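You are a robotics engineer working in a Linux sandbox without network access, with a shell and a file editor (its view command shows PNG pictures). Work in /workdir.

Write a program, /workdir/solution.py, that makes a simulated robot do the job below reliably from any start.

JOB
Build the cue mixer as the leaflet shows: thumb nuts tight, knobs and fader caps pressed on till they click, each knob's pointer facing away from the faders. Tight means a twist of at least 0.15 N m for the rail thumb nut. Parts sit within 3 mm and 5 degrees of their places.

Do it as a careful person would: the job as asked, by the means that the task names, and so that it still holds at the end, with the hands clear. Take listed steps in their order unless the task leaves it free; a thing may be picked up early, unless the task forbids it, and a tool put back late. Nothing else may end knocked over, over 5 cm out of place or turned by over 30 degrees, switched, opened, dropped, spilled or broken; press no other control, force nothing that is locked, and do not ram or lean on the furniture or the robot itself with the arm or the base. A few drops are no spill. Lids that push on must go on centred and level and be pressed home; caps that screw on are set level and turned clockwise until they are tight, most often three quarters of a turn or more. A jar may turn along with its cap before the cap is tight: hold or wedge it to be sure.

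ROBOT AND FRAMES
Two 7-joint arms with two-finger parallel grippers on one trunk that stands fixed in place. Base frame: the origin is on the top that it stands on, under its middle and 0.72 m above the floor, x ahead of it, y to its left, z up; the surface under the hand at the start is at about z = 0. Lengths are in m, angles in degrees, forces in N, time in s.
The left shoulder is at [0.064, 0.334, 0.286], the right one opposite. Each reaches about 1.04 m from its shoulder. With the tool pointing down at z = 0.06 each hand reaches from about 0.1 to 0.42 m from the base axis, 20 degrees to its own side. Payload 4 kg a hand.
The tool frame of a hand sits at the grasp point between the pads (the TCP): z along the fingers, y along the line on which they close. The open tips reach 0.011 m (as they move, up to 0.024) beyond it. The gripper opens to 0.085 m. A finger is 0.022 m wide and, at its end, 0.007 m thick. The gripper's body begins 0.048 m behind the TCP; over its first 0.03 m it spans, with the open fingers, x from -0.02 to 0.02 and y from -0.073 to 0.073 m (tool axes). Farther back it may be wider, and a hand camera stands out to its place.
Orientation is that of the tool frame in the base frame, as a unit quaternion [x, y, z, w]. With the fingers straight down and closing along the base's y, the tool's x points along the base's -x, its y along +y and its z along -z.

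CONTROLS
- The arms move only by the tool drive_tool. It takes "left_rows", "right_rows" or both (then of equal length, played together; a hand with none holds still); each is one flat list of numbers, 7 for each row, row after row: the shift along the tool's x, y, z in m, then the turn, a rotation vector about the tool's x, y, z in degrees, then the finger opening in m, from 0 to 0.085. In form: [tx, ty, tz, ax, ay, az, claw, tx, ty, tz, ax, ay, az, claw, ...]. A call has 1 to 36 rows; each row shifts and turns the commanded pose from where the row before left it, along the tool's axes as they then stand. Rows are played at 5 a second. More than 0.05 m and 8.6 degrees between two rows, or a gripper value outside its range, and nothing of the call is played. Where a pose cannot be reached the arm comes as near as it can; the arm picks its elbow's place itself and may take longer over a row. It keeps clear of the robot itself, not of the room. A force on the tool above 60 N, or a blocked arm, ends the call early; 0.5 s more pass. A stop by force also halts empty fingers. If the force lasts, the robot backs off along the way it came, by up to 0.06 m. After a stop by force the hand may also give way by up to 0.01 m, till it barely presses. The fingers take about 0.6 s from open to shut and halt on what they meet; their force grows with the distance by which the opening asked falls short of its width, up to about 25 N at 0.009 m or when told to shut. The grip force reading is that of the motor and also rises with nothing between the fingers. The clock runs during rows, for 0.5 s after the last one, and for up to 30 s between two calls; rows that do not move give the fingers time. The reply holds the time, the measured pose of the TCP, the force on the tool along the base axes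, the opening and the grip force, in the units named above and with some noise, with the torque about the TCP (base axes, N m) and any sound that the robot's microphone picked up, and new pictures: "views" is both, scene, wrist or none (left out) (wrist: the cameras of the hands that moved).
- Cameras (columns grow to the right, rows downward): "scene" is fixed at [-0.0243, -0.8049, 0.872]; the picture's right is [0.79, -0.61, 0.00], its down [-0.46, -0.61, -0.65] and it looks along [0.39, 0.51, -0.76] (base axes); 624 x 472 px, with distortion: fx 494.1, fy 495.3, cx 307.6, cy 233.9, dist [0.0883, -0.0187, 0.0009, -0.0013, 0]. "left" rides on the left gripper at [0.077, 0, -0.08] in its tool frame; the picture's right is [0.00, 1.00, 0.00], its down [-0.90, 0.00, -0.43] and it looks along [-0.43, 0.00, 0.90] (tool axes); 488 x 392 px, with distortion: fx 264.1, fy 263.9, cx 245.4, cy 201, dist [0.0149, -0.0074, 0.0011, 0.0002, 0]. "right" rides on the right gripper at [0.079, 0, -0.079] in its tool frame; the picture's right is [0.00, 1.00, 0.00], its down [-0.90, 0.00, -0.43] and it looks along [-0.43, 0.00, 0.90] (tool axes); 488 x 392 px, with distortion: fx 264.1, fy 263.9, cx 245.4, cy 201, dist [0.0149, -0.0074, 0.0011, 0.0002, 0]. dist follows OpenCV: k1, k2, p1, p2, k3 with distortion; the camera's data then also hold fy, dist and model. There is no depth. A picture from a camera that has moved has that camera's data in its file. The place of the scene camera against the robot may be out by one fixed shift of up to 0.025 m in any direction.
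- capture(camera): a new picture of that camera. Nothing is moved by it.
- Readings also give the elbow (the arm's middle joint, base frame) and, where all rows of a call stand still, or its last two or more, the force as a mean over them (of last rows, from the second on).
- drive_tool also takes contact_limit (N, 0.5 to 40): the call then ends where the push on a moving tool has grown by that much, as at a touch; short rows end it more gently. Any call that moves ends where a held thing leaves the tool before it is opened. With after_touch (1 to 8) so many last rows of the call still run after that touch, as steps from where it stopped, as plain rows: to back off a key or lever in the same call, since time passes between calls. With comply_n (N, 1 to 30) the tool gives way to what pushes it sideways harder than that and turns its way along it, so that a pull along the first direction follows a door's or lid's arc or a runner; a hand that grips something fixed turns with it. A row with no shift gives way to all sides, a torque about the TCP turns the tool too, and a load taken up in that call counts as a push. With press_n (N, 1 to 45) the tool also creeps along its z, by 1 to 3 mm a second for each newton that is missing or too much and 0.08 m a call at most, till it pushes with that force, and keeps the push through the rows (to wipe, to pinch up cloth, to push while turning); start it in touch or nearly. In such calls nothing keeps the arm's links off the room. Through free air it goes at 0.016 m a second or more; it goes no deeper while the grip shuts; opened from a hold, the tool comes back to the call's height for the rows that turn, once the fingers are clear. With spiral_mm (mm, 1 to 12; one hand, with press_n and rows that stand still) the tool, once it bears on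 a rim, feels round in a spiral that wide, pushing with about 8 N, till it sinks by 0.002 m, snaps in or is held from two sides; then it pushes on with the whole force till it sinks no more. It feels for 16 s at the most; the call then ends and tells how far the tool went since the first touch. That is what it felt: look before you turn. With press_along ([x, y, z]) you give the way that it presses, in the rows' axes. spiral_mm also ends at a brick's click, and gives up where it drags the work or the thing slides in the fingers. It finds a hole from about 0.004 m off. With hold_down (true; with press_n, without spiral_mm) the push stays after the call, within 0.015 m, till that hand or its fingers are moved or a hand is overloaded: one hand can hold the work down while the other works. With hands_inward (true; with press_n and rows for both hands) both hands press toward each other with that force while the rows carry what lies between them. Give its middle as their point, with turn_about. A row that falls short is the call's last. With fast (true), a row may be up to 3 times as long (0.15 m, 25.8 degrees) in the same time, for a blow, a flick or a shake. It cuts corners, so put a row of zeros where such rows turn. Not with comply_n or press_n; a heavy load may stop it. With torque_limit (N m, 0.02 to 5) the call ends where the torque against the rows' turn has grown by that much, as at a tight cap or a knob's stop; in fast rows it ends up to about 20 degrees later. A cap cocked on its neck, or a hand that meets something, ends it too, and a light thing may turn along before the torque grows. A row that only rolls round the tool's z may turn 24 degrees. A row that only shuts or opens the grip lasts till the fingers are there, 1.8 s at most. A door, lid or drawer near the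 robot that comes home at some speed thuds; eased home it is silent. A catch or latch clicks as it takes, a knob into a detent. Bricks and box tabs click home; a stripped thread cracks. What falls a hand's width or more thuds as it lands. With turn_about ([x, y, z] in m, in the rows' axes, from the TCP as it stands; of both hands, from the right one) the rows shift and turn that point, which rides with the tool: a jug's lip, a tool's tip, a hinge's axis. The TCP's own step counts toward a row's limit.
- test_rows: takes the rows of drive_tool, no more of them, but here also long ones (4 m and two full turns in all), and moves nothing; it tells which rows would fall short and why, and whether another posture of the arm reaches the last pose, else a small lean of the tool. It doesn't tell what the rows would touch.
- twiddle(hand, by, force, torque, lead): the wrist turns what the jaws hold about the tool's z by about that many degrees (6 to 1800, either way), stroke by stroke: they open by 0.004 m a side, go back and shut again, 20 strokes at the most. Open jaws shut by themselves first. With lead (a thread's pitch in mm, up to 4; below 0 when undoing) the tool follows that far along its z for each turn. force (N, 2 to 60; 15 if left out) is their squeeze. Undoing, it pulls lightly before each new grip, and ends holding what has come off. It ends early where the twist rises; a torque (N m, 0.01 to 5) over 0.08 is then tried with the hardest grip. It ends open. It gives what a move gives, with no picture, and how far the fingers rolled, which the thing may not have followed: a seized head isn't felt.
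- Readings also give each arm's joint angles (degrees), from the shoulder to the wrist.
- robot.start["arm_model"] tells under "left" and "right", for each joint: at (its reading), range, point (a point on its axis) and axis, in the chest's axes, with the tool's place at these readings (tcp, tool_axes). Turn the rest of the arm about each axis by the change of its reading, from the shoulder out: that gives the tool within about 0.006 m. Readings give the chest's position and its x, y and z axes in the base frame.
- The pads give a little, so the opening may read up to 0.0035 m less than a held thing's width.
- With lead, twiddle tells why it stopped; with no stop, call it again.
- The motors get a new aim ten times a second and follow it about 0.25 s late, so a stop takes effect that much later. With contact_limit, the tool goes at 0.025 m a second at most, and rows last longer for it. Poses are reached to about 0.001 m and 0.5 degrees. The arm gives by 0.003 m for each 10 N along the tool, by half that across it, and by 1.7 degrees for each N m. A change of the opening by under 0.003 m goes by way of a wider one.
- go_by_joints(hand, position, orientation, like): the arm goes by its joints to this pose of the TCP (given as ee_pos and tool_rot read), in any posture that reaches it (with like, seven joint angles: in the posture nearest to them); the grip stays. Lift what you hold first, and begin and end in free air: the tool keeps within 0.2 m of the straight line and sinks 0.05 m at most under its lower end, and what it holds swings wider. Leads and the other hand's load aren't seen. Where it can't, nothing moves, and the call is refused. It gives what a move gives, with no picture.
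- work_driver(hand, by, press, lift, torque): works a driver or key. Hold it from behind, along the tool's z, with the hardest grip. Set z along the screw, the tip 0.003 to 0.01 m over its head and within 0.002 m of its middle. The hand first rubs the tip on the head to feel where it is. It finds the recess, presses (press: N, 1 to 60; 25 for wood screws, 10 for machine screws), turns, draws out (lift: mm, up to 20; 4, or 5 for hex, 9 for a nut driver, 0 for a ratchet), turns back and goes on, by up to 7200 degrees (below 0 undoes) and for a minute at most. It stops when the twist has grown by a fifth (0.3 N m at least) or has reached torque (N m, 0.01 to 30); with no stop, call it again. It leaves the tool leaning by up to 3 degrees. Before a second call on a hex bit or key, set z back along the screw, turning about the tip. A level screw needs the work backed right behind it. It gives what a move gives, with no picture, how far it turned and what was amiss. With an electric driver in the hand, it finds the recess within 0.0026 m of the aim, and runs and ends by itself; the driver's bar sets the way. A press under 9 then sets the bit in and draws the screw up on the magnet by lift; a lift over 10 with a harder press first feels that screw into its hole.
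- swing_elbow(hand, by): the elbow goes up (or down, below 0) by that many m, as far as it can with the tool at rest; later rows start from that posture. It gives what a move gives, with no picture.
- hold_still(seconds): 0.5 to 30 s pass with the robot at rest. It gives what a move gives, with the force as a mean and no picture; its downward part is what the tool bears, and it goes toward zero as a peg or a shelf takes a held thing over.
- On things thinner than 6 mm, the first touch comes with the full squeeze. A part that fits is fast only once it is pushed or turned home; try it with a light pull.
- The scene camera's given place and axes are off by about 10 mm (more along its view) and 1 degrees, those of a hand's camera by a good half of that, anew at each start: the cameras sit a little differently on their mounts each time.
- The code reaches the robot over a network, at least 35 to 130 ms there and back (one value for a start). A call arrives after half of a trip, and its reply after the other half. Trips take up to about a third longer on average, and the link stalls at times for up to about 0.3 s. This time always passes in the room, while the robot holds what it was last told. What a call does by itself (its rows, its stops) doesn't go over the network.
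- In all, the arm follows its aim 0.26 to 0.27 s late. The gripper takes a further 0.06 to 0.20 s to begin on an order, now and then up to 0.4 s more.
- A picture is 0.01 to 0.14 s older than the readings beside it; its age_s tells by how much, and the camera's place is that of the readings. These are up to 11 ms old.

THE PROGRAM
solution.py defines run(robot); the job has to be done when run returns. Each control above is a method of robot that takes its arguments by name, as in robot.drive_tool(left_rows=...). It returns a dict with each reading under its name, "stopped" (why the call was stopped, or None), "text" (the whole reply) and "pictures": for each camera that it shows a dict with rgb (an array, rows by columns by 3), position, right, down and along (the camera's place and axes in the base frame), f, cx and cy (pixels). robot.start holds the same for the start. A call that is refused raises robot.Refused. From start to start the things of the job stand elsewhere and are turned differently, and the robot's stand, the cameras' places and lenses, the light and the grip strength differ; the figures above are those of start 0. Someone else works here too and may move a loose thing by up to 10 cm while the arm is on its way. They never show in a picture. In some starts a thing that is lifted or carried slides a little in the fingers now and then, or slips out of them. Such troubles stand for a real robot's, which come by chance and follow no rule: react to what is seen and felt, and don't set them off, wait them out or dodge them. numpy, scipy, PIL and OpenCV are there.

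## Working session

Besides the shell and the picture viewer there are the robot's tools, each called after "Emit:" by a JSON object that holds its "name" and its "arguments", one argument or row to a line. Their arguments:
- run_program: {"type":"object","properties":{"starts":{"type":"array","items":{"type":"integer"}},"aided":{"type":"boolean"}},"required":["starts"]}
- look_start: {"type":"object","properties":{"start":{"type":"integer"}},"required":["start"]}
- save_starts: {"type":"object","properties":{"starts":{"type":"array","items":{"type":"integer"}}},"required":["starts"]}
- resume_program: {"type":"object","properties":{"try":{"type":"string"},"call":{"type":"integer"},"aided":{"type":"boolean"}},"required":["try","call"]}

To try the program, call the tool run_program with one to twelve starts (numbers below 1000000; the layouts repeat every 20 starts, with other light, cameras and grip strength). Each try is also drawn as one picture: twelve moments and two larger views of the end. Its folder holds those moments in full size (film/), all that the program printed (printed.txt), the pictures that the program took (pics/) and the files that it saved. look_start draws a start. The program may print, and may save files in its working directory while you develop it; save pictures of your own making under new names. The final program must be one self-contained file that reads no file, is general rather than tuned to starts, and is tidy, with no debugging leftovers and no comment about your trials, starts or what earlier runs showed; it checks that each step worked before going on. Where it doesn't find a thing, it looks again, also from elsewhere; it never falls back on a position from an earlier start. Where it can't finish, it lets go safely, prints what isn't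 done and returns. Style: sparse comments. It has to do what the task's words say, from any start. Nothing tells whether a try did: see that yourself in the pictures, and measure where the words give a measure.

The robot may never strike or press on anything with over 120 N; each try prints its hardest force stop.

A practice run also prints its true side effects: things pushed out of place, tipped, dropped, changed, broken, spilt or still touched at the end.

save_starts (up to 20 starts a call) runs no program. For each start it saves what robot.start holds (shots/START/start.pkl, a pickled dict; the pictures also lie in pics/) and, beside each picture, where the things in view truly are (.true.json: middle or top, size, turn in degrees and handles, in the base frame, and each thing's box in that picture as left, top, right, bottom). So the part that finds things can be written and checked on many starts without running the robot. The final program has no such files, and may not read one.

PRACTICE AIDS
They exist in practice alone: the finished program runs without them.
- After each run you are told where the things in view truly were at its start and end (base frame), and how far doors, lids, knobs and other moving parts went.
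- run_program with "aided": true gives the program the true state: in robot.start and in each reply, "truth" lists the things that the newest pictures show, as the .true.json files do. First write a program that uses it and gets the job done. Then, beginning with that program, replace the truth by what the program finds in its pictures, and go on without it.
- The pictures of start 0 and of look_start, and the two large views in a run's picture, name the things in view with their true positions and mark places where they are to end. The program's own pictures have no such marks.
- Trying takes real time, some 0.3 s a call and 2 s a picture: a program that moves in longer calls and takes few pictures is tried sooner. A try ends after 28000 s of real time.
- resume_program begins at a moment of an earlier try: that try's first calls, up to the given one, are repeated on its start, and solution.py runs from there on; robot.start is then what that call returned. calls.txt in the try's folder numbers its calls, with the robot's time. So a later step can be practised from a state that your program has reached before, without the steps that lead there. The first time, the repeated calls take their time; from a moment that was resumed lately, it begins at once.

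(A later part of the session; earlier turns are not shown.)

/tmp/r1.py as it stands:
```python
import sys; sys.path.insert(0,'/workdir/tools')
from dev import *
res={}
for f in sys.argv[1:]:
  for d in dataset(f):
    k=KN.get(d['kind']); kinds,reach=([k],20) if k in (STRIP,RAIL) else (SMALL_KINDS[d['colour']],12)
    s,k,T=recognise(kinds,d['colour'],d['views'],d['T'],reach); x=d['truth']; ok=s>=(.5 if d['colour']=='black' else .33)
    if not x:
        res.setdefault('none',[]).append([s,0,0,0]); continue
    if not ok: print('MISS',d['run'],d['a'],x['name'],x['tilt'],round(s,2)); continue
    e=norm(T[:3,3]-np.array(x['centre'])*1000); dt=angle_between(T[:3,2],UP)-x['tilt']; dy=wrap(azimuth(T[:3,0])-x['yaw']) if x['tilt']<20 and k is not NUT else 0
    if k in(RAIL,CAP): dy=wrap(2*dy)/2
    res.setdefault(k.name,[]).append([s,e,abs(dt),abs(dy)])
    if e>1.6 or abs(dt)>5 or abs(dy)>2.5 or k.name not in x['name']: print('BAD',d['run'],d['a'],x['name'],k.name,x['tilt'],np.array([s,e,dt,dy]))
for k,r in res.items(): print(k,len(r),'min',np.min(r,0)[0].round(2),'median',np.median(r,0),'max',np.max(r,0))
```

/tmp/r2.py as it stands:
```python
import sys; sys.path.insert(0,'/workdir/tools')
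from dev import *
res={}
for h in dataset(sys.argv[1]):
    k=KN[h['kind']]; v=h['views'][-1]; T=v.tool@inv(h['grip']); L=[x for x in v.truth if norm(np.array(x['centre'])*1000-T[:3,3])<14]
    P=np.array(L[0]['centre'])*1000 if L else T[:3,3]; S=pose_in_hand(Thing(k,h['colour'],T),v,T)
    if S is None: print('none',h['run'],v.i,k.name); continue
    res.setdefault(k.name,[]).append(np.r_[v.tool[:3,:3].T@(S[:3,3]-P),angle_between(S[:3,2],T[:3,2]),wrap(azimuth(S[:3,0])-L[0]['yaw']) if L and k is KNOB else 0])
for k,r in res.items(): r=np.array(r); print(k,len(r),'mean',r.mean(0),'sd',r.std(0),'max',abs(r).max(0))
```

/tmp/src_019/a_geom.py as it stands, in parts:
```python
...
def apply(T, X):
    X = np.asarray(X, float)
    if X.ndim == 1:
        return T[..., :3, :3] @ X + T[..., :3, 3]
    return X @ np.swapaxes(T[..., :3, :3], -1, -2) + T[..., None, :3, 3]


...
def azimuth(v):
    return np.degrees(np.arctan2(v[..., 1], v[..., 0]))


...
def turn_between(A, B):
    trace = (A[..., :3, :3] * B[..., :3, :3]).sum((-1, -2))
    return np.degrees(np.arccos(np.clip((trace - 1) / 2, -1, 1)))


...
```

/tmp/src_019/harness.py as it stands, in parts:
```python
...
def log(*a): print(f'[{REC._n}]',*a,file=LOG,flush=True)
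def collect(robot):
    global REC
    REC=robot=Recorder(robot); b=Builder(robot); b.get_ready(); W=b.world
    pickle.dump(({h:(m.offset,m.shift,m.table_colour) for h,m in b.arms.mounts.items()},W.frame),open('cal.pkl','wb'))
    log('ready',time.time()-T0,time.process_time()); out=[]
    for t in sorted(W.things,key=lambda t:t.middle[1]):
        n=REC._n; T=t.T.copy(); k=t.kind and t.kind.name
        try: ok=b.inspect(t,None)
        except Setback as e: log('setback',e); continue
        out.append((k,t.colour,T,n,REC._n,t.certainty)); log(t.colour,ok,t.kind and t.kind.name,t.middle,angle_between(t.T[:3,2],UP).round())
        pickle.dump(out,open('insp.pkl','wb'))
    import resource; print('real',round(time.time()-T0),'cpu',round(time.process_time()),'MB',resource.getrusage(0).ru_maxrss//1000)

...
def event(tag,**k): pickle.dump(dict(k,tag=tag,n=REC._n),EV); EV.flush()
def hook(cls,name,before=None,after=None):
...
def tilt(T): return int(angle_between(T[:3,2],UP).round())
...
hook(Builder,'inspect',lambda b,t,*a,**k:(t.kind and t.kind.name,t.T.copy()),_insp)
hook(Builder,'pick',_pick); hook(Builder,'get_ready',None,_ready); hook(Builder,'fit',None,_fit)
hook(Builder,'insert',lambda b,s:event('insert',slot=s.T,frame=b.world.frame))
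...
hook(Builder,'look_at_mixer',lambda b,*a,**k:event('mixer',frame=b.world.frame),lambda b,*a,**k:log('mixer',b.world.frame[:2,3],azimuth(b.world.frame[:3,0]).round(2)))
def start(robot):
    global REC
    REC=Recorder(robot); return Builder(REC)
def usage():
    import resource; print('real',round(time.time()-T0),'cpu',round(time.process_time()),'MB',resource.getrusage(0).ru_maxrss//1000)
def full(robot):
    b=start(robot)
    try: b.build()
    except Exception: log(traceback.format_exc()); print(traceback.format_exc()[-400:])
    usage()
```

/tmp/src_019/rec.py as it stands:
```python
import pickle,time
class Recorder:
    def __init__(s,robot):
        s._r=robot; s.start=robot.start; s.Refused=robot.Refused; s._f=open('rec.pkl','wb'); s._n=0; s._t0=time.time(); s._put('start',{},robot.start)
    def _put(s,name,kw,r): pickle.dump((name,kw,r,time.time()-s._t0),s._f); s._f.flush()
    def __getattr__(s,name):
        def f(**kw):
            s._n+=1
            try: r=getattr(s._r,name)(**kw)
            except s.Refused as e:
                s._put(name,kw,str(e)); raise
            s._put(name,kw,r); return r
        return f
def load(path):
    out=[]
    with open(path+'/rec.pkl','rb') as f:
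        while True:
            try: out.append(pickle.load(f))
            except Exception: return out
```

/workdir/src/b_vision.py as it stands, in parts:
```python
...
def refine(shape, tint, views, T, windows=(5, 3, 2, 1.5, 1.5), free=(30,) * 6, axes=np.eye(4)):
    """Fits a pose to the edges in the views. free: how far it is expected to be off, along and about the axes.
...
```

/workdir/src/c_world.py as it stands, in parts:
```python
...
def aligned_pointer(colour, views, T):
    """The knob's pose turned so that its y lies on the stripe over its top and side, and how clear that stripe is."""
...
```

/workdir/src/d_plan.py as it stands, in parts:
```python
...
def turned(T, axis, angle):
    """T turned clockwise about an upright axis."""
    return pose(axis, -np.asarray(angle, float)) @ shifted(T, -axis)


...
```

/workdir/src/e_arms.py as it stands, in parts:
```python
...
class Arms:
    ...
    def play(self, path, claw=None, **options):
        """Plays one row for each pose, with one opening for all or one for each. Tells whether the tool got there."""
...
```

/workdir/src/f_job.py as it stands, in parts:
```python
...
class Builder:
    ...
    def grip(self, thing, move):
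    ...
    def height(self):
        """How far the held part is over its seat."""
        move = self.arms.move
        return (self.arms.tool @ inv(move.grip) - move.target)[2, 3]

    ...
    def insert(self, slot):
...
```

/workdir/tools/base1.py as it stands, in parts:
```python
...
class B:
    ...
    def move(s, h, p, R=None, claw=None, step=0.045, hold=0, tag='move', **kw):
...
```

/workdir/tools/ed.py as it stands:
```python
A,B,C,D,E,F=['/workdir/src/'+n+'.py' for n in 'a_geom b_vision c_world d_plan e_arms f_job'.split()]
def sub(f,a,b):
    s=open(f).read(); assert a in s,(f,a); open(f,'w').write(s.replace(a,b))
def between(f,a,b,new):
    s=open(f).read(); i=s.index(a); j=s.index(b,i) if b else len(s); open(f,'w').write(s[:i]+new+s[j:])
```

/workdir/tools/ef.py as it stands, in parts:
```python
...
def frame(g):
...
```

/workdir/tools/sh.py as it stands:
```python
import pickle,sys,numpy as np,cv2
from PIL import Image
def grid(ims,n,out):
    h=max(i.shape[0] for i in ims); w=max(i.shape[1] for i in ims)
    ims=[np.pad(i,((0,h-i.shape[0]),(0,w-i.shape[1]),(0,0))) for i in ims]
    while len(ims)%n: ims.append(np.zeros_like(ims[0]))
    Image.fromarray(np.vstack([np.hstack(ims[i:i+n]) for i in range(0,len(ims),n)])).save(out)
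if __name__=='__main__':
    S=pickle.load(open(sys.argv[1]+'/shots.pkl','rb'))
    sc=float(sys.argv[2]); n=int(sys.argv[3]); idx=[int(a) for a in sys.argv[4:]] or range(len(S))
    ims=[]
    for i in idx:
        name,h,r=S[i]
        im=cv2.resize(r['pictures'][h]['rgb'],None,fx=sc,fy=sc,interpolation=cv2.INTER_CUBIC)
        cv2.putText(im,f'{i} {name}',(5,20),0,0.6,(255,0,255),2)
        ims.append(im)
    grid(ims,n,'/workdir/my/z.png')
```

```bash
cd /workdir && cat > /tmp/e.py <<'EOF'
exec(open('tools/ed.py').read())
H='/workdir/src/harness.py'
between(H,'def collect(','KN={','')
between(H,"hook(Builder,'pick',_pick)",'def start(',"""hook(Builder,'grip',_pick); hook(Builder,'get_ready',None,_ready); hook(Builder,'fit',None,_fit)
hook(Builder,'insert',lambda b,s:event('insert',slot=s.T,frame=b.world.frame))
for nm in ('set_down','search_near','survey','free_hand','screw_down','make_room'): hook(Builder,nm,lambda b,*a,nm=nm,**k:log(nm))
hook(Builder,'take_part')
def _hold(b,r,n,G):
    D=G@inv(b.arms.move.grip); t=b.arms.held; event('hold',kind=t.kind.name,colour=t.colour,grip=G,after=b.arms.move.grip,frame=b.world.frame)
    if not r or norm(D[:3,3])>.1 or abs(azimuth(D[:3,0]))>1: log('hold',r,D[:3,3].round(1),azimuth(D[:3,0]).round(1),tilt(D))
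hook(Builder,'check_hold',lambda b:b.arms.move.grip.copy(),_hold)
hook(Builder,'push_home',None,lambda b,r,n,x:log('push',r,'calls',REC._n-n,'h %.1f'%b.height()))
hook(Builder,'comes_off',None,lambda b,r,n,x:r or log('STUCK'))
hook(World,'find_on_mixer',lambda w,*a:len(w.things),lambda w,r,n,x,*a:log('on_mixer',[apply(inv(w.frame),t.middle).round() for t in w.things[x:]]))
hook(Builder,'look_at_mixer',lambda b,*a,**k:event('mixer',frame=b.world.frame),lambda b,*a,**k:log('mixer',b.world.frame[:2,3],azimuth(b.world.frame[:3,0]).round(2)))
_sits=sits_right
def sits_right(slot,views,frame):
    r=_sits(slot,views,frame); g=frame@slot.T; T,q=refine(slot.kind.shape,TINTS[slot.colour],views,g,(2,2,1.5,1.5),(3,3,3,.3,.3,.3))
    if slot.kind is KNOB: T=aligned_pointer(slot.colour,views,T)[0]
    event('sits',slot=str(slot),ok=r,q=q,D=inv(g)@T)
    if not r: log('DOUBT',slot,round(q,2),(inv(g)@T)[:3,3],turn_between(T,g).round(1))
    return r
""")
between(H,'def full(',None,"""def full(robot,cap=75):
    global REC
    REC=Recorder(robot); REC._cap=cap*60
    try: run(REC)
    except Exception: log(traceback.format_exc()); print(traceback.format_exc()[-400:])
    usage()
""")
sub('/workdir/src/rec.py',"            s._n+=1\n","            s._n+=1\n            if time.time()-s._t0>s._cap or os.path.exists('/workdir/STOP'): raise TimeoutError\n")
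sub('/workdir/src/rec.py',"import pickle,time\nclass Recorder:\n","import pickle,time,os\nclass Recorder:\n    _cap=1e9\n")
EOF
python3 /tmp/e.py; cat > solution.py <<'EOF'
import sys; sys.path.insert(0,'/workdir/src')
import harness
from harness import *
own=Builder.screw_down; count=[0]
def screw(b,nut):
    count[0]+=1; A=b.arms; own(b,nut)
    if count[0]==2:
        out=[A.reply[A.hand+'_torque'][2]]
        for i in range(4):
            A.play([turned(A.aim[A.hand],nut.middle,3)]); out.append(A.reply[A.hand+'_torque'][2])
            if abs(out[-1])>.4: break
        log('probe',out)
Builder.screw_down=screw
def run(robot): full(robot)
EOF
python3 -m pyflakes --version; cat src/[a-f]_*.py > /tmp/all.py; python3 -m pyflakes /tmp/all.py; (python3 /tmp/r1.py data/d19.pkl > /tmp/o1 2>&1 & python3 /tmp/r2.py data/h19.pkl; wait; cat /tmp/o1)
```

```text
strip 20 mean [0.04 0.19 0.04 0.59 0.  ] sd [0.55 0.34 0.29 0.41 0.  ] max [1.01 0.89 0.68 1.38 0.  ]
rail 8 mean [-0.4   0.25  0.65  0.82  0.  ] sd [0.46 0.36 0.89 0.9  0.  ] max [1.13 0.88 1.92 3.07 0.  ]
thumb nut 15 mean [-0.09  0.24 -0.25  0.02  0.  ] sd [0.63 0.45 1.   0.01 0.  ] max [1.48 0.97 2.63 0.03 0.  ]
knob 17 mean [ 0.03  0.13 -0.55  0.   -0.55] sd [0.5  0.26 0.67 0.   1.12] max [1.12 0.49 2.17 0.01 3.35]
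fader cap 19 mean [ 0.02  0.16 -0.96  0.01  0.  ] sd [0.28 0.24 0.79 0.   0.  ] max [1.14 0.72 2.22 0.01 0.  ]
strip 20 min 0.67 median [0.74 0.37 0.   0.18] max [0.79 1.2  0.4  0.54]
rail 8 min 0.68 median [0.7  0.61 0.   0.04] max [0.76 1.13 1.8  0.09]
thumb nut 38 min 0.6 median [0.72 0.6  0.   0.  ] max [0.82 1.24 0.81 0.  ]
knob 20 min 0.56 median [0.79 0.47 0.   0.14] max [0.88 0.98 0.   1.03]
none 39 min 0.0 median [0.82 0.   0.   0.  ] max [0.98 0.   0.   0.  ]
python3.13: No module named pyflakes
python3.13: No module named pyflakes
```

Emit:
{"name": "run_program", "arguments": {
  "starts": [45,46,47,48,49,50,51,52],
  "aided": true
}}

```text
start 45: the program ran to its end; ended at 2367 s after 822 calls; force stops 0; side effects: none; picture: runs/020_start45/film.png
truly, at the start (base frame, m): mixer frame middle [0.243, 0.317, 0.03], turned 79.0 degrees; vocal strip middle [0.252, 0.633, 0.029], turned -73.0 degrees; guitar strip middle [0.371, 0.794, 0.027], turned 7.0 degrees; drum strip middle [0.37, 0.508, 0.031], turned -90.0 degrees; master strip middle [0.469, 0.65, 0.031], turned -80.0 degrees; clamp rail middle [0.434, -0.005, 0.021], turned -90.0 degrees; clamp rail middle [0.474, -0.005, 0.021], turned -90.0 degrees; rail thumb nut middle [0.427, 0.183, 0.008], turned 95.0 degrees; rail thumb nut middle [0.289, -0.091, 0.017], turned -175.0 degrees; rail thumb nut middle [0.313, -0.222, 0.008], turned 60.0 degrees; rail thumb nut middle [0.21, 0.126, 0.008], turned -113.0 degrees; vocal knob middle [0.541, 0.183, 0.009], turned -126.0 degrees; guitar knob middle [0.527, 0.287, 0.009], turned -142.0 degrees; drum knob middle [0.45, 0.432, 0.009], turned -74.0 degrees; vocal knob middle [0.499, 0.19, 0.009], turned 111.0 degrees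; guitar knob middle [0.196, -0.028, 0.009], turned 81.0 degrees
truly, at the end (base frame, m): mixer frame middle [0.243, 0.317, 0.03], turned 79.0 degrees; vocal strip middle [0.23, 0.252, 0.034], turned 79.0 degrees; guitar strip middle [0.238, 0.295, 0.034], turned 79.0 degrees; drum strip middle [0.247, 0.338, 0.034], turned 79.0 degrees; master strip middle [0.255, 0.382, 0.034], turned 79.0 degrees; clamp rail middle [0.434, -0.005, 0.021], turned -90.0 degrees; clamp rail middle [0.474, -0.005, 0.021], turned -90.0 degrees; rail thumb nut middle [0.427, 0.183, 0.008], turned 95.0 degrees; rail thumb nut middle [0.289, -0.091, 0.017], turned -175.0 degrees; rail thumb nut middle [0.313, -0.222, 0.008], turned 60.0 degrees; rail thumb nut middle [0.21, 0.126, 0.008], turned -113.0 degrees; vocal knob middle [0.541, 0.183, 0.009], turned -126.0 degrees; guitar knob middle [0.527, 0.287, 0.009], turned -142.0 degrees; drum knob middle [0.45, 0.432, 0.009], turned -74.0 degrees; vocal knob middle [0.499, 0.19, 0.009], turned 111.0 degrees; guitar knob middle [0.196, -0.028, 0.009], turned 81.0 degrees
Trying again: there is no room to grip the rail
Trying again: there is no room to grip the rail
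Trying again: there is no room to grip the rail
Trying again: there is no room to grip the rail
Trying again: there is no room to grip the rail
Trying again: there is no room to grip the rail
Trying again: there is no room to grip the rail
Trying again: there is no room to grip the rail
Trying again: there is no room to grip the rail
Trying again: there is no room to grip the rail
Trying again: there is no room to grip the rail
Trying again: there is no room to grip the rail
Trying again: there is no room to grip the rail
Trying again: there is no room to grip the rail
Trying again: there is no room to grip the rail
Trying again: there is no room to grip the rail
Stopped: there is no room to grip the rail
Not done: steel rail at (0, 82); steel rail at (0, -82); brass thumb nut at (-104, 82); brass thumb nut at (-104, -82); brass thumb nut at (104, 82); brass thumb nut at (104, -82); red knob at (-66, 57); blue knob at (-22, 57); black knob at (22, 57); red knob at (-66, 22); blue knob at (-22, 22); black knob at (22, 22); red fader cap at (-66, -47); blue fader cap at (-22, -47); black fader cap at (22, -47); orange fader cap at (66, -47)
real 2759 cpu 560 MB 237

start 46: the program ran to its end; ended at 1985 s after 717 calls; force stops 0; side effects: none; picture: runs/020_start46/film.png
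truly, at the start (base frame, m): mixer frame middle [0.43, 0.33, 0.03], turned 178.0 degrees; vocal strip middle [0.37, 0.576, 0.031], turned -90.0 degrees; guitar strip middle [0.257, 0.785, 0.022], turned 164.0 degrees; drum strip middle [0.37, 0.508, 0.031], turned -90.0 degrees; master strip middle [0.37, 0.644, 0.031], turned -90.0 degrees; clamp rail middle [0.434, -0.005, 0.021], turned -90.0 degrees; clamp rail middle [0.474, -0.005, 0.021], turned -90.0 degrees; rail thumb nut middle [0.557, 0.174, 0.008], turned -6.0 degrees; rail thumb nut middle [0.595, 0.27, 0.008], turned -170.0 degrees; rail thumb nut middle [0.312, 0.195, 0.008], turned -177.0 degrees; rail thumb nut middle [0.41, -0.196, 0.008], turned -9.0 degrees; vocal knob middle [0.158, 0.061, 0.009], turned 57.0 degrees; guitar knob middle [0.147, 0.228, 0.009], turned 63.0 degrees; drum knob middle [0.427, 0.175, 0.009], turned 10.0 degrees; vocal knob middle [0.276, -0.041, 0.018], turned 142.0 degrees; guitar knob middle [0.237, 0.134, 0.009], turned 146.0 degrees
truly, at the end (base frame, m): mixer frame middle [0.43, 0.33, 0.03], turned 178.0 degrees; vocal strip middle [0.496, 0.327, 0.034], turned 178.0 degrees; guitar strip middle [0.453, 0.329, 0.034], turned 178.0 degrees; drum strip middle [0.408, 0.33, 0.034], turned 178.0 degrees; master strip middle [0.364, 0.333, 0.034], turned 178.0 degrees; clamp rail middle [0.427, 0.248, 0.045], turned -2.0 degrees; clamp rail middle [0.434, 0.411, 0.045], turned -2.0 degrees; rail thumb nut middle [0.531, 0.244, 0.057], turned -34.0 degrees; rail thumb nut middle [0.323, 0.252, 0.057], turned 100.0 degrees; rail thumb nut middle [0.537, 0.408, 0.057], turned -141.0 degrees; rail thumb nut middle [0.329, 0.415, 0.057], turned 39.0 degrees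; vocal knob middle [0.494, 0.27, 0.052], turned 176.0 degrees; guitar knob middle [0.45, 0.272, 0.052], turned 178.0 degrees; drum knob middle [0.406, 0.273, 0.052], turned 177.0 degrees; vocal knob middle [0.495, 0.305, 0.052], turned 179.0 degrees; guitar knob middle [0.451, 0.307, 0.052], turned 171.0 degrees
Trying again: the fingers did not get down to the part
Trying again: the fingers did not get down to the part
Trying again: the fingers did not get down to the part
Not done: blue knob at (-22, 22)
real 2090 cpu 39 MB 229

start 47: the program ran to its end; ended at 2390 s after 837 calls; force stops 0; side effects: none; picture: runs/020_start47/film.png
truly, at the start (base frame, m): mixer frame middle [0.319, 0.318, 0.03], turned -91.0 degrees; vocal strip middle [0.37, 0.604, 0.031], turned -76.0 degrees; guitar strip middle [0.267, 0.718, 0.031], turned 104.0 degrees; drum strip middle [0.386, 0.538, 0.031], turned -76.0 degrees; master strip middle [0.354, 0.67, 0.031], turned -76.0 degrees; clamp rail middle [0.428, -0.008, 0.021], turned -90.0 degrees; clamp rail middle [0.468, -0.008, 0.021], turned -90.0 degrees; rail thumb nut middle [0.559, 0.203, 0.008], turned -30.0 degrees; rail thumb nut middle [0.465, -0.173, 0.008], turned 67.0 degrees; rail thumb nut middle [0.291, -0.048, 0.017], turned 153.0 degrees; rail thumb nut middle [0.178, -0.01, 0.008], turned -5.0 degrees; vocal knob middle [0.212, 0.138, 0.009], turned -110.0 degrees; guitar knob middle [0.567, 0.138, 0.009], turned 77.0 degrees; drum knob middle [0.293, 0.138, 0.009], turned -6.0 degrees; vocal knob middle [0.281, -0.103, 0.018], turned -90.0 degrees; guitar knob middle [0.222, -0.214, 0.009], turned 22.0 degrees
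truly, at the end (base frame, m): mixer frame middle [0.319, 0.317, 0.03], turned -91.0 degrees; vocal strip middle [0.32, 0.383, 0.034], turned -91.0 degrees; guitar strip middle [0.319, 0.339, 0.034], turned -91.0 degrees; drum strip middle [0.318, 0.295, 0.034], turned -91.0 degrees; master strip middle [0.317, 0.251, 0.034], turned -91.0 degrees; clamp rail middle [0.4, 0.316, 0.045], turned -91.0 degrees; clamp rail middle [0.237, 0.318, 0.045], turned -91.0 degrees; rail thumb nut middle [0.235, 0.215, 0.057], turned 88.0 degrees; rail thumb nut middle [0.238, 0.423, 0.057], turned 134.0 degrees; rail thumb nut middle [0.399, 0.212, 0.057], turned 152.0 degrees; rail thumb nut middle [0.402, 0.42, 0.057], turned 65.0 degrees; vocal knob middle [0.377, 0.382, 0.052], turned -91.0 degrees; guitar knob middle [0.376, 0.339, 0.052], turned -91.0 degrees; drum knob middle [0.34, 0.295, 0.052], turned -92.0 degrees; vocal knob middle [0.342, 0.383, 0.052], turned -90.0 degrees; guitar knob middle [0.341, 0.339, 0.052], turned -92.0 degrees
Trying again: the thumb nut slipped out
Trying again: the fader cap is askew in the fingers
Trying again: the fader cap slipped out
The mixer is built.
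real 2733 cpu 36 MB 238

start 48: the program ran to its end; ended at 1061 s after 313 calls; force stops 0; side effects: none; picture: runs/020_start48/film.png
truly, at the start (base frame, m): mixer frame middle [0.266, 0.316, 0.03], turned -1.0 degrees; vocal strip middle [0.252, 0.561, 0.029], turned -72.0 degrees; guitar strip middle [0.34, 0.757, 0.03], turned 128.0 degrees; drum strip middle [0.56, 0.46, 0.022], turned 19.0 degrees; master strip middle [0.37, 0.644, 0.031], turned -90.0 degrees; clamp rail middle [0.434, -0.005, 0.021], turned -90.0 degrees; clamp rail middle [0.474, -0.005, 0.021], turned -90.0 degrees; rail thumb nut middle [0.152, 0.177, 0.008], turned 12.0 degrees; rail thumb nut middle [0.248, -0.232, 0.008], turned -33.0 degrees; rail thumb nut middle [0.418, 0.168, 0.008], turned 159.0 degrees; rail thumb nut middle [0.173, 0.054, 0.008], turned 98.0 degrees; vocal knob middle [0.332, -0.145, 0.009], turned -180.0 degrees; guitar knob middle [0.531, 0.289, 0.009], turned 52.0 degrees; drum knob middle [0.503, 0.162, 0.009], turned -42.0 degrees; vocal knob middle [0.38, -0.183, 0.009], turned -160.0 degrees; guitar knob middle [0.128, -0.111, 0.009], turned -95.0 degrees
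truly, at the end (base frame, m): mixer frame middle [0.266, 0.316, 0.03], turned -1.0 degrees; vocal strip middle [0.2, 0.317, 0.034], turned -1.0 degrees; guitar strip middle [0.243, 0.316, 0.034], turned -1.0 degrees; drum strip middle [0.287, 0.316, 0.034], turned -1.0 degrees; master strip middle [0.331, 0.315, 0.034], turned -1.0 degrees; clamp rail middle [0.266, 0.398, 0.046], turned -1.0 degrees; clamp rail middle [0.264, 0.234, 0.046], turned -1.0 degrees; rail thumb nut middle [0.09, 0.172, 0.008], turned 19.0 degrees; rail thumb nut middle [0.248, -0.232, 0.008], turned -33.0 degrees; rail thumb nut middle [0.418, 0.168, 0.008], turned 159.0 degrees; rail thumb nut middle [0.173, 0.054, 0.008], turned 98.0 degrees; vocal knob middle [0.332, -0.145, 0.009], turned -180.0 degrees; guitar knob middle [0.531, 0.289, 0.009], turned 52.0 degrees; drum knob middle [0.503, 0.162, 0.009], turned -42.0 degrees; vocal knob middle [0.38, -0.183, 0.009], turned -160.0 degrees; guitar knob middle [0.128, -0.111, 0.009], turned -95.0 degrees
Trying again: the thumb nut could not be stood up

  File "/workdir/src/e_arms.py", line 38, in call
    self.reply = getattr(self.robot, control)(**arguments)
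                 ~~~~~~~~~~~~~~~~~~~~~~~~~~~~^^^^^^^^^^^^^
  File "/workdir/src/rec.py", line 10, in f
    if time.time()-s._t0>s._cap or os.path.exists('/workdir/STOP'): raise TimeoutError
                                                                    ^^^^^^^^^^^^^^^^^^
TimeoutError

real 4986 cpu 4040 MB 229

start 49: the program ran to its end; ended at 1914 s after 685 calls; force stops 0; side effects: none; picture: runs/020_start49/film.png
truly, at the start (base frame, m): mixer frame middle [0.418, -0.285, 0.03], turned 177.0 degrees; vocal strip middle [0.281, -0.03, 0.031], turned 68.0 degrees; guitar strip middle [0.562, -0.07, 0.022], turned 26.0 degrees; drum strip middle [0.304, -0.142, 0.026], turned 89.0 degrees; master strip middle [0.388, 0.234, 0.022], turned -78.0 degrees; clamp rail middle [0.434, -0.605, 0.021], turned -90.0 degrees; clamp rail middle [0.474, -0.605, 0.021], turned -90.0 degrees; rail thumb nut middle [0.131, -0.42, 0.008], turned 98.0 degrees; rail thumb nut middle [0.197, -0.421, 0.008], turned 60.0 degrees; rail thumb nut middle [0.327, -0.446, 0.008], turned -107.0 degrees; rail thumb nut middle [0.208, -0.672, 0.008], turned -113.0 degrees; vocal knob middle [0.288, -0.601, 0.018], turned 133.0 degrees; guitar knob middle [0.3, -0.654, 0.018], turned 5.0 degrees; drum knob middle [0.256, -0.842, 0.009], turned -143.0 degrees; vocal knob middle [0.353, -0.772, 0.009], turned -12.0 degrees; guitar knob middle [0.518, -0.466, 0.009], turned 38.0 degrees
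truly, at the end (base frame, m): mixer frame middle [0.418, -0.285, 0.03], turned 177.0 degrees; vocal strip middle [0.484, -0.288, 0.034], turned 177.0 degrees; guitar strip middle [0.44, -0.287, 0.034], turned 177.0 degrees; drum strip middle [0.396, -0.285, 0.034], turned 177.0 degrees; master strip middle [0.352, -0.282, 0.034], turned 177.0 degrees; clamp rail middle [0.414, -0.367, 0.045], turned -3.0 degrees; clamp rail middle [0.422, -0.204, 0.045], turned -3.0 degrees; rail thumb nut middle [0.526, -0.209, 0.057], turned 173.0 degrees; rail thumb nut middle [0.518, -0.372, 0.057], turned 65.0 degrees; rail thumb nut middle [0.31, -0.362, 0.057], turned -108.0 degrees; rail thumb nut middle [0.318, -0.198, 0.057], turned -48.0 degrees; vocal knob middle [0.483, -0.31, 0.052], turned -178.0 degrees; guitar knob middle [0.439, -0.309, 0.052], turned 177.0 degrees; drum knob middle [0.395, -0.307, 0.052], turned 177.0 degrees; vocal knob middle [0.481, -0.345, 0.052], turned 176.0 degrees; guitar knob middle [0.437, -0.344, 0.052], turned 178.0 degrees
Trying again: drive_tool was refused: row 1 steps farther than a row can; nothing moved
Trying again: the grip missed the part
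The mixer is built.
real 1779 cpu 35 MB 229

start 50: the program ran to its end; ended at 1615 s after 645 calls; force stops 0; side effects: none; picture: runs/020_start50/film.png
truly, at the start (base frame, m): mixer frame middle [0.35, -0.215, 0.03], turned -129.0 degrees; vocal strip middle [0.208, 0.033, 0.031], turned -45.0 degrees; guitar strip middle [0.088, 0.139, 0.031], turned -33.0 degrees; drum strip middle [0.256, -0.016, 0.031], turned -45.0 degrees; master strip middle [0.16, 0.081, 0.031], turned -45.0 degrees; clamp rail middle [0.664, -0.333, 0.021], turned -45.0 degrees; clamp rail middle [0.692, -0.305, 0.021], turned -45.0 degrees; rail thumb nut middle [0.508, 0.019, 0.008], turned 69.0 degrees; rail thumb nut middle [0.635, -0.376, 0.017], turned 53.0 degrees; rail thumb nut middle [0.425, -0.454, 0.008], turned -39.0 degrees; rail thumb nut middle [0.648, -0.582, 0.008], turned -36.0 degrees; vocal knob middle [0.528, -0.139, 0.009], turned -146.0 degrees; guitar knob middle [0.415, -0.387, 0.009], turned -100.0 degrees; drum knob middle [0.698, -0.497, 0.009], turned 44.0 degrees; vocal knob middle [0.505, -0.069, 0.009], turned -95.0 degrees; guitar knob middle [0.476, -0.433, 0.009], turned -20.0 degrees
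truly, at the end (base frame, m): mixer frame middle [0.349, -0.215, 0.03], turned -129.0 degrees; vocal strip middle [0.391, -0.164, 0.034], turned -129.0 degrees; guitar strip middle [0.363, -0.198, 0.034], turned -129.0 degrees; drum strip middle [0.336, -0.233, 0.034], turned -129.0 degrees; master strip middle [0.308, -0.267, 0.034], turned -129.0 degrees; clamp rail middle [0.413, -0.266, 0.045], turned 51.0 degrees; clamp rail middle [0.286, -0.163, 0.045], turned 51.0 degrees; rail thumb nut middle [0.22, -0.245, 0.057], turned -1.0 degrees; rail thumb nut middle [0.348, -0.347, 0.057], turned 48.0 degrees; rail thumb nut middle [0.351, -0.083, 0.057], turned -17.0 degrees; rail thumb nut middle [0.478, -0.185, 0.057], turned -14.0 degrees; vocal knob middle [0.435, -0.2, 0.052], turned -128.0 degrees; guitar knob middle [0.408, -0.234, 0.052], turned -129.0 degrees; drum knob middle [0.353, -0.247, 0.052], turned -129.0 degrees; vocal knob middle [0.408, -0.178, 0.052], turned -129.0 degrees; guitar knob middle [0.38, -0.212, 0.052], turned -129.0 degrees
The mixer is built.
real 1553 cpu 36 MB 222

start 51: the program ran to its end; ended at 1344 s after 438 calls; force stops 0; side effects: none; picture: runs/020_start51/film.png
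truly, at the start (base frame, m): mixer frame middle [0.304, 0.296, 0.03], turned -112.0 degrees; vocal strip middle [0.446, 0.586, 0.031], turned -76.0 degrees; guitar strip middle [0.462, 0.695, 0.031], turned -101.0 degrees; drum strip middle [0.487, 0.509, 0.029], turned 90.0 degrees; master strip middle [0.314, 0.835, 0.022], turned 63.0 degrees; clamp rail middle [0.434, -0.005, 0.021], turned -90.0 degrees; clamp rail middle [0.474, -0.005, 0.021], turned -90.0 degrees; rail thumb nut middle [0.355, -0.236, 0.008], turned -102.0 degrees; rail thumb nut middle [0.202, 0.053, 0.008], turned -48.0 degrees; rail thumb nut middle [0.262, -0.162, 0.008], turned 131.0 degrees; rail thumb nut middle [0.375, -0.104, 0.017], turned 159.0 degrees; vocal knob middle [0.585, 0.278, 0.009], turned 86.0 degrees; guitar knob middle [0.461, -0.222, 0.009], turned 178.0 degrees; drum knob middle [0.444, -0.17, 0.009], turned 8.0 degrees; vocal knob middle [0.57, 0.225, 0.009], turned 57.0 degrees; guitar knob middle [0.555, 0.329, 0.009], turned -1.0 degrees
truly, at the end (base frame, m): mixer frame middle [0.304, 0.296, 0.03], turned -112.0 degrees; vocal strip middle [0.329, 0.357, 0.034], turned -112.0 degrees; guitar strip middle [0.312, 0.316, 0.034], turned -112.0 degrees; drum strip middle [0.296, 0.276, 0.034], turned -112.0 degrees; master strip middle [0.28, 0.234, 0.034], turned -112.0 degrees; clamp rail middle [0.38, 0.266, 0.046], turned -112.0 degrees; clamp rail middle [0.228, 0.326, 0.046], turned -112.0 degrees; rail thumb nut middle [0.308, -0.045, 0.017], turned -125.0 degrees; rail thumb nut middle [0.202, 0.053, 0.008], turned -48.0 degrees; rail thumb nut middle [0.262, -0.162, 0.008], turned 131.0 degrees; rail thumb nut middle [0.419, 0.362, 0.057],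 turned -168.0 degrees; vocal knob middle [0.585, 0.278, 0.009], turned 86.0 degrees; guitar knob middle [0.461, -0.222, 0.009], turned 178.0 degrees; drum knob middle [0.444, -0.17, 0.009], turned 8.0 degrees; vocal knob middle [0.57, 0.225, 0.009], turned 57.0 degrees; guitar knob middle [0.555, 0.329, 0.009], turned -1.0 degrees
Trying again: the thumb nut did not get tight
Trying again: the thumb nut did not get tight
Trying again: the thumb nut is stuck

  File "/workdir/src/e_arms.py", line 38, in call
    self.reply = getattr(self.robot, control)(**arguments)
                 ~~~~~~~~~~~~~~~~~~~~~~~~~~~~^^^^^^^^^^^^^
  File "/workdir/src/rec.py", line 10, in f
    if time.time()-s._t0>s._cap or os.path.exists('/workdir/STOP'): raise TimeoutError
                                                                    ^^^^^^^^^^^^^^^^^^
TimeoutError

real 5030 cpu 3618 MB 229

start 52: the program ran to its end; ended at 1826 s after 675 calls; force stops 0; side effects: none; picture: runs/020_start52/film.png
truly, at the start (base frame, m): mixer frame middle [0.328, 0.3, 0.03], turned -90.0 degrees; vocal strip middle [0.37, 0.576, 0.031], turned -90.0 degrees; guitar strip middle [0.363, 0.775, 0.028], turned 144.0 degrees; drum strip middle [0.333, 0.496, 0.031], turned -93.0 degrees; master strip middle [0.37, 0.644, 0.031], turned -90.0 degrees; clamp rail middle [0.434, -0.005, 0.021], turned -90.0 degrees; clamp rail middle [0.474, -0.005, 0.021], turned -90.0 degrees; rail thumb nut middle [0.257, -0.11, 0.017], turned 29.0 degrees; rail thumb nut middle [0.173, 0.041, 0.008], turned 82.0 degrees; rail thumb nut middle [0.331, -0.088, 0.017], turned 159.0 degrees; rail thumb nut middle [0.445, -0.192, 0.008], turned 91.0 degrees; vocal knob middle [0.313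, 0.139, 0.009], turned -44.0 degrees; guitar knob middle [0.225, 0.131, 0.009], turned 156.0 degrees; drum knob middle [0.267, -0.17, 0.009], turned 158.0 degrees; vocal knob middle [0.485, 0.408, 0.009], turned 5.0 degrees; guitar knob middle [0.382, 0.144, 0.009], turned -76.0 degrees
truly, at the end (base frame, m): mixer frame middle [0.327, 0.3, 0.03], turned -90.0 degrees; vocal strip middle [0.328, 0.367, 0.034], turned -90.0 degrees; guitar strip middle [0.328, 0.323, 0.034], turned -90.0 degrees; drum strip middle [0.327, 0.278, 0.034], turned -90.0 degrees; master strip middle [0.327, 0.234, 0.034], turned -90.0 degrees; clamp rail middle [0.409, 0.299, 0.045], turned -91.0 degrees; clamp rail middle [0.245, 0.301, 0.045], turned -90.0 degrees; rail thumb nut middle [0.409, 0.196, 0.057], turned 38.0 degrees; rail thumb nut middle [0.409, 0.404, 0.057], turned 158.0 degrees; rail thumb nut middle [0.245, 0.404, 0.057], turned -141.0 degrees; rail thumb nut middle [0.245, 0.196, 0.057], turned 103.0 degrees; vocal knob middle [0.35, 0.367, 0.052], turned -90.0 degrees; guitar knob middle [0.385, 0.323, 0.052], turned -93.0 degrees; drum knob middle [0.384, 0.278, 0.052], turned -91.0 degrees; vocal knob middle [0.385, 0.366, 0.052], turned -90.0 degrees; guitar knob middle [0.35, 0.323, 0.052], turned -90.0 degrees
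The mixer is built.
real 1794 cpu 33 MB 231
```

```bash
cd /workdir; cat tools/lay.py; for s in 45 48 51; do echo == $s; grep -v DONE runs/020_start$s/log.txt | sed 's/  */ /g' | cut -c1-110 | sed -n '14,40p'; done
```

```text
import json,glob,numpy as np,cv2,sys
sys.path.insert(0,'/workdir/tools')
from sh import grid
ims=[]
SH=np.array([[.06,.33],[.06,-.33]])
for s in range(20):
    T={}
    for f in glob.glob(f'shots/{s}/pics/*.true.json'):
        for t in json.load(open(f))['things']: T[(t['name'],tuple(t['centre']))]=t
    im=np.full((250,480,3),255,np.uint8); P=lambda p:(int(240-p[1]*250),int(215-p[0]*250))
    for sh in SH:
        for r in (.05,.225,.728): cv2.circle(im,P(sh),int(r*250),(190,190,190),1)
    for t in T.values():
        a=np.radians(t['yaw']); R=np.array([[np.cos(a),-np.sin(a)],[np.sin(a),np.cos(a)]]); c=np.array(t['centre'][:2])
        pts=[P(c+R@(np.array(k)*t['size'][:2])/2) for k in ((1,1),(1,-1),(-1,-1),(-1,1))]
        cv2.polylines(im,[np.array(pts)],True,(255,0,0) if t['tilt']>3 else (0,0,0),1)
        if 'frame' in t['name']:
            st=[c+R@[i*.104,j*.082] for i in (-1,1) for j in (-1,1)]
            d=np.array([[np.linalg.norm(p-sh) for sh in SH] for p in st])
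            m=np.minimum(d-.226,.728-d)
            print(s,c,t['yaw'],'margin per stud',(m.max(1)*1000).round(),'per arm',(m.min(0)*1000).round(),[(x['name'],x['tilt']) for x in T.values() if x['tilt']>10])
    cv2.putText(im,str(s),(5,20),0,.6,(0,0,255),2); ims.append(im)
grid(ims,4,'my/z.png')
== 45
[122] inspect grey True strip [469. 650. 31.] 0
[122] pick left lean 8 open 12 to [256. 382. 34.]
[129] hold True [ 0. -0.7 -3.3] -0.0 1
[131] push True calls 2 h 0.2
[141] mixer [242.72 316.98] 78.72
[147] inspect steel True rail [434. -5. 21.] 2
[147] make_room
[147] survey
[180] ! make_room Setback there is no room to grip the rail
[180] ! take_part Setback there is no room to grip the rail
[180] ! fit Setback there is no room to grip the rail
[180] free_hand
[189] inspect steel True rail [434. -5. 20.] 0
[189] make_room
[189] survey
[222] ! make_room Setback there is no room to grip the rail
[222] ! take_part Setback there is no room to grip the rail
[222] ! fit Setback there is no room to grip the rail
[222] free_hand
[232] inspect steel True rail [434. -5. 20.] 0
[232] make_room
[232] survey
[265] ! make_room Setback there is no room to grip the rail
[265] ! take_part Setback there is no room to grip the rail
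[265] ! fit Setback there is no room to grip the rail
[265] free_hand
[275] inspect steel True rail [434. -5. 20.] 0
== 48
[127] push True calls 2 h 0.1
[135] inspect grey True strip [370. 644. 31.] 0
[135] pick left lean 0 open 12 to [332. 315. 34.]
[144] push True calls 2 h 0.4
[153] mixer [265.77 316.15] -0.82
[159] inspect steel True rail [434. -5. 20.] 0
[159] pick left lean 8 open 12 to [267. 398. 45.]
[171] push True calls 2 h 0.4
[180] inspect steel True rail [474. -5. 21.] 0
[180] pick right lean 0 open 12 to [265. 234. 45.]
[189] push True calls 2 h -0.6
[199] mixer [265.9 316.09] -0.79
[205] inspect brass True thumb nut [152. 177. 8.] 0
[205] pick right lean 20 open 12 to [ 92. 172. 8.]
[209] set_down
[220] inspect brass True thumb nut [ 92. 173. 8.] 0
[220] pick right lean 20 open 12 to [ 92. 100. 8.]
[224] set_down
[235] inspect brass True thumb nut [ 91. 100. 8.] 0
[235] pick right lean 20 open 12 to [ 92. 172. 8.]
[239] set_down
[250] inspect brass True thumb nut [ 92. 172. 8.] 0
[250] pick right lean 20 open 12 to [ 92. 100. 8.]
[255] set_down
[266] inspect brass True thumb nut [ 91. 101. 8.] 0
[266] pick right lean 20 open 12 to [ 92. 172. 8.]
[270] set_down
== 51
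[120] pick left lean 8 open 12 to [280. 234. 34.]
[129] push True calls 2 h 0.5
[137] mixer [304.29 295.73] -111.71
[143] inspect steel True rail [434. -5. 20.] 0
[143] pick left lean 0 open 12 to [380. 265. 45.]
[150] hold True [ 0. -0.5 5.1] 0.1 3
[153] push False calls 3 h 3.9
[161] mixer [304.1 295.62] -111.7
[167] push False calls 3 h 3.8
[168] STUCK
[177] inspect steel True rail [474. -5. 21.] 0
[177] pick right lean 0 open 12 to [228. 326. 45.]
[186] push True calls 2 h 0.2
[194] mixer [303.9 295.88] -111.69
[204] inspect brass True thumb nut [ 375. -104. 17.] 0
[204] pick left lean 0 open 12 to [419. 362. 58.]
[214] push True calls 2 h 6.5
[214] screw_down
[284] ! screw_down Setback the thumb nut did not get tight
[284] ! insert Setback the thumb nut did not get tight
[284] ! fit Setback the thumb nut did not get tight
[284] free_hand
[294] inspect brass True thumb nut [419. 362. 57.] 0
[294] pick left lean 0 open 12 to [419. 362. 58.]
[302] push True calls 2 h -0.7
[302] screw_down
[350] ! screw_down Setback the thumb nut did not get tight
```

```bash
cd /workdir && for s in 46 47 49 50 52; do echo == $s; grep -E 'hold|probe|!|DOUBT|STUCK|on_mixer|False' runs/020_start$s/log.txt | sed 's/  */ /g' | cut -c1-110 ; done
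```

```text
== 46
[76] hold True [-1.8 0.2 -1.1] -0.1 0
[93] hold True [-1.2 0.2 0.3] 0.0 0
[110] hold True [-1.6 0.3 -0.3] -0.2 1
[128] hold True [-2.1 0.3 -3.1] -0.1 0
[154] hold False [-0. -0. 0.] 0.0 0
[250] hold True [-0.2 -0.2 -3.1] -0.0 0
[283] probe [-0.04, 0.22, 0.2, 0.17, 0.14]
[392] hold True [ 0.3 0. -5. ] 1.8 0
[448] hold True [-0. 0. 2.5] 0.6 0
[470] hold True [-0. -0. 0.] 7.1 0
[485] ! grip Setback the fingers did not get down to the part
[485] ! take_part Setback the fingers did not get down to the part
[485] ! fit Setback the fingers did not get down to the part
[497] ! grip Setback the fingers did not get down to the part
[497] ! take_part Setback the fingers did not get down to the part
[497] ! fit Setback the fingers did not get down to the part
[511] ! grip Setback the fingers did not get down to the part
[511] ! take_part Setback the fingers did not get down to the part
[511] ! fit Setback the fingers did not get down to the part
[530] hold True [-0. 0. -0.] 13.5 0
[560] DOUBT blue knob at (-22, 22) 0.81 [-0.38 0.18 0.12] 10.0
[572] hold True [ 0. -0. 0.] -7.2 0
[576] push False calls 4 h -7.1
[577] STUCK
[585] DOUBT blue knob at (-22, 22) 0.87 [-0.12 0.46 -0.51] 5.9
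[598] hold True [-0. 0. 0.] -3.1 0
[602] push False calls 4 h -7.1
[603] STUCK
[611] DOUBT blue knob at (-22, 22) 0.85 [-0.12 0.27 0.01] 7.1
[650] hold False [-0.2 -0.3 -2.6] 0.0 0
[661] hold False [0. 0. 0.] 0.0 0
== 47
[96] hold True [-0.6 -0.1 -1.2] -0.1 0
[114] hold True [-0.6 0.1 -1.2] 0.1 0
[323] probe [-0.06, 0.19, 0.1, 0.15, 0.09]
[426] ! comes_off Slipped the thumb nut slipped out
[426] ! take_part Slipped the thumb nut slipped out
[426] ! fit Slipped the thumb nut slipped out
[513] DOUBT brass thumb nut at (104, -82) 0.0 [0. 0. 0.] 0.0
[720] hold True [ 0. -0. -4.8] -0.0 0
[742] hold False [ 0. 0. -0.] -0.0 0
[753] hold False [-0. -0. -0.] 0.0 0
[793] ! check_hold Setback the fader cap is askew in the fingers
[793] ! insert Setback the fader cap is askew in the fingers
[793] ! fit Setback the fader cap is askew in the fingers
[796] ! set_down Slipped the fader cap slipped out
[796] ! free_hand Slipped the fader cap slipped out
== 49
[88] hold True [-0.3 -0.5 1.1] -0.2 1
[228] ! screw_down Setback drive_tool was refused: row 1 steps farther than a row can; nothing moved
[228] ! insert Setback drive_tool was refused: row 1 steps farther than a row can; nothing moved
[228] ! fit Setback drive_tool was refused: row 1 steps farther than a row can; nothing moved
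[267] probe [0.05, 0.23, 0.2, 0.18, 0.17]
[279] ! grip Setback the grip missed the part
[279] ! take_part Setback the grip missed the part
[279] ! fit Setback the grip missed the part
[287] inspect brass False thumb nut [ 328. -446. 8.] 0
[486] hold True [-0. -0. 0.] 1.0 0
[534] hold True [-0. -0. 0.] -5.6 0
[621] hold False [0. 0. 0.] -0.0 0
[632] hold False [ 0. -0. 0.] -0.0 0
[654] hold True [-0.2 0. -2.9] 0.0 0
== 50
[123] hold True [ 1.4 -0.2 -0.7] 0.0 3
[291] probe [-0.21, 0.31, 0.29, 0.33, 0.24]
[484] hold True [-0. 0. 0.] 1.2 0
[623] hold False [-0. 0. 0.] -0.0 0
[634] hold False [ 0. -0. 0.] -0.0 0
== 52
[92] hold True [ 1.5 -0.2 0.3] -0.1 0
[126] hold True [-0.6 -0.3 -1.5] -0.2 0
[325] probe [-0.2, 0.31, 0.23, 0.17, 0.13]
[576] hold False [ 0. -0. -0.] 0.0 0
[587] hold False [-0. -0. -0.] 0.0 0
[653] hold False [-0. -0. -0.] -0.0 0
```

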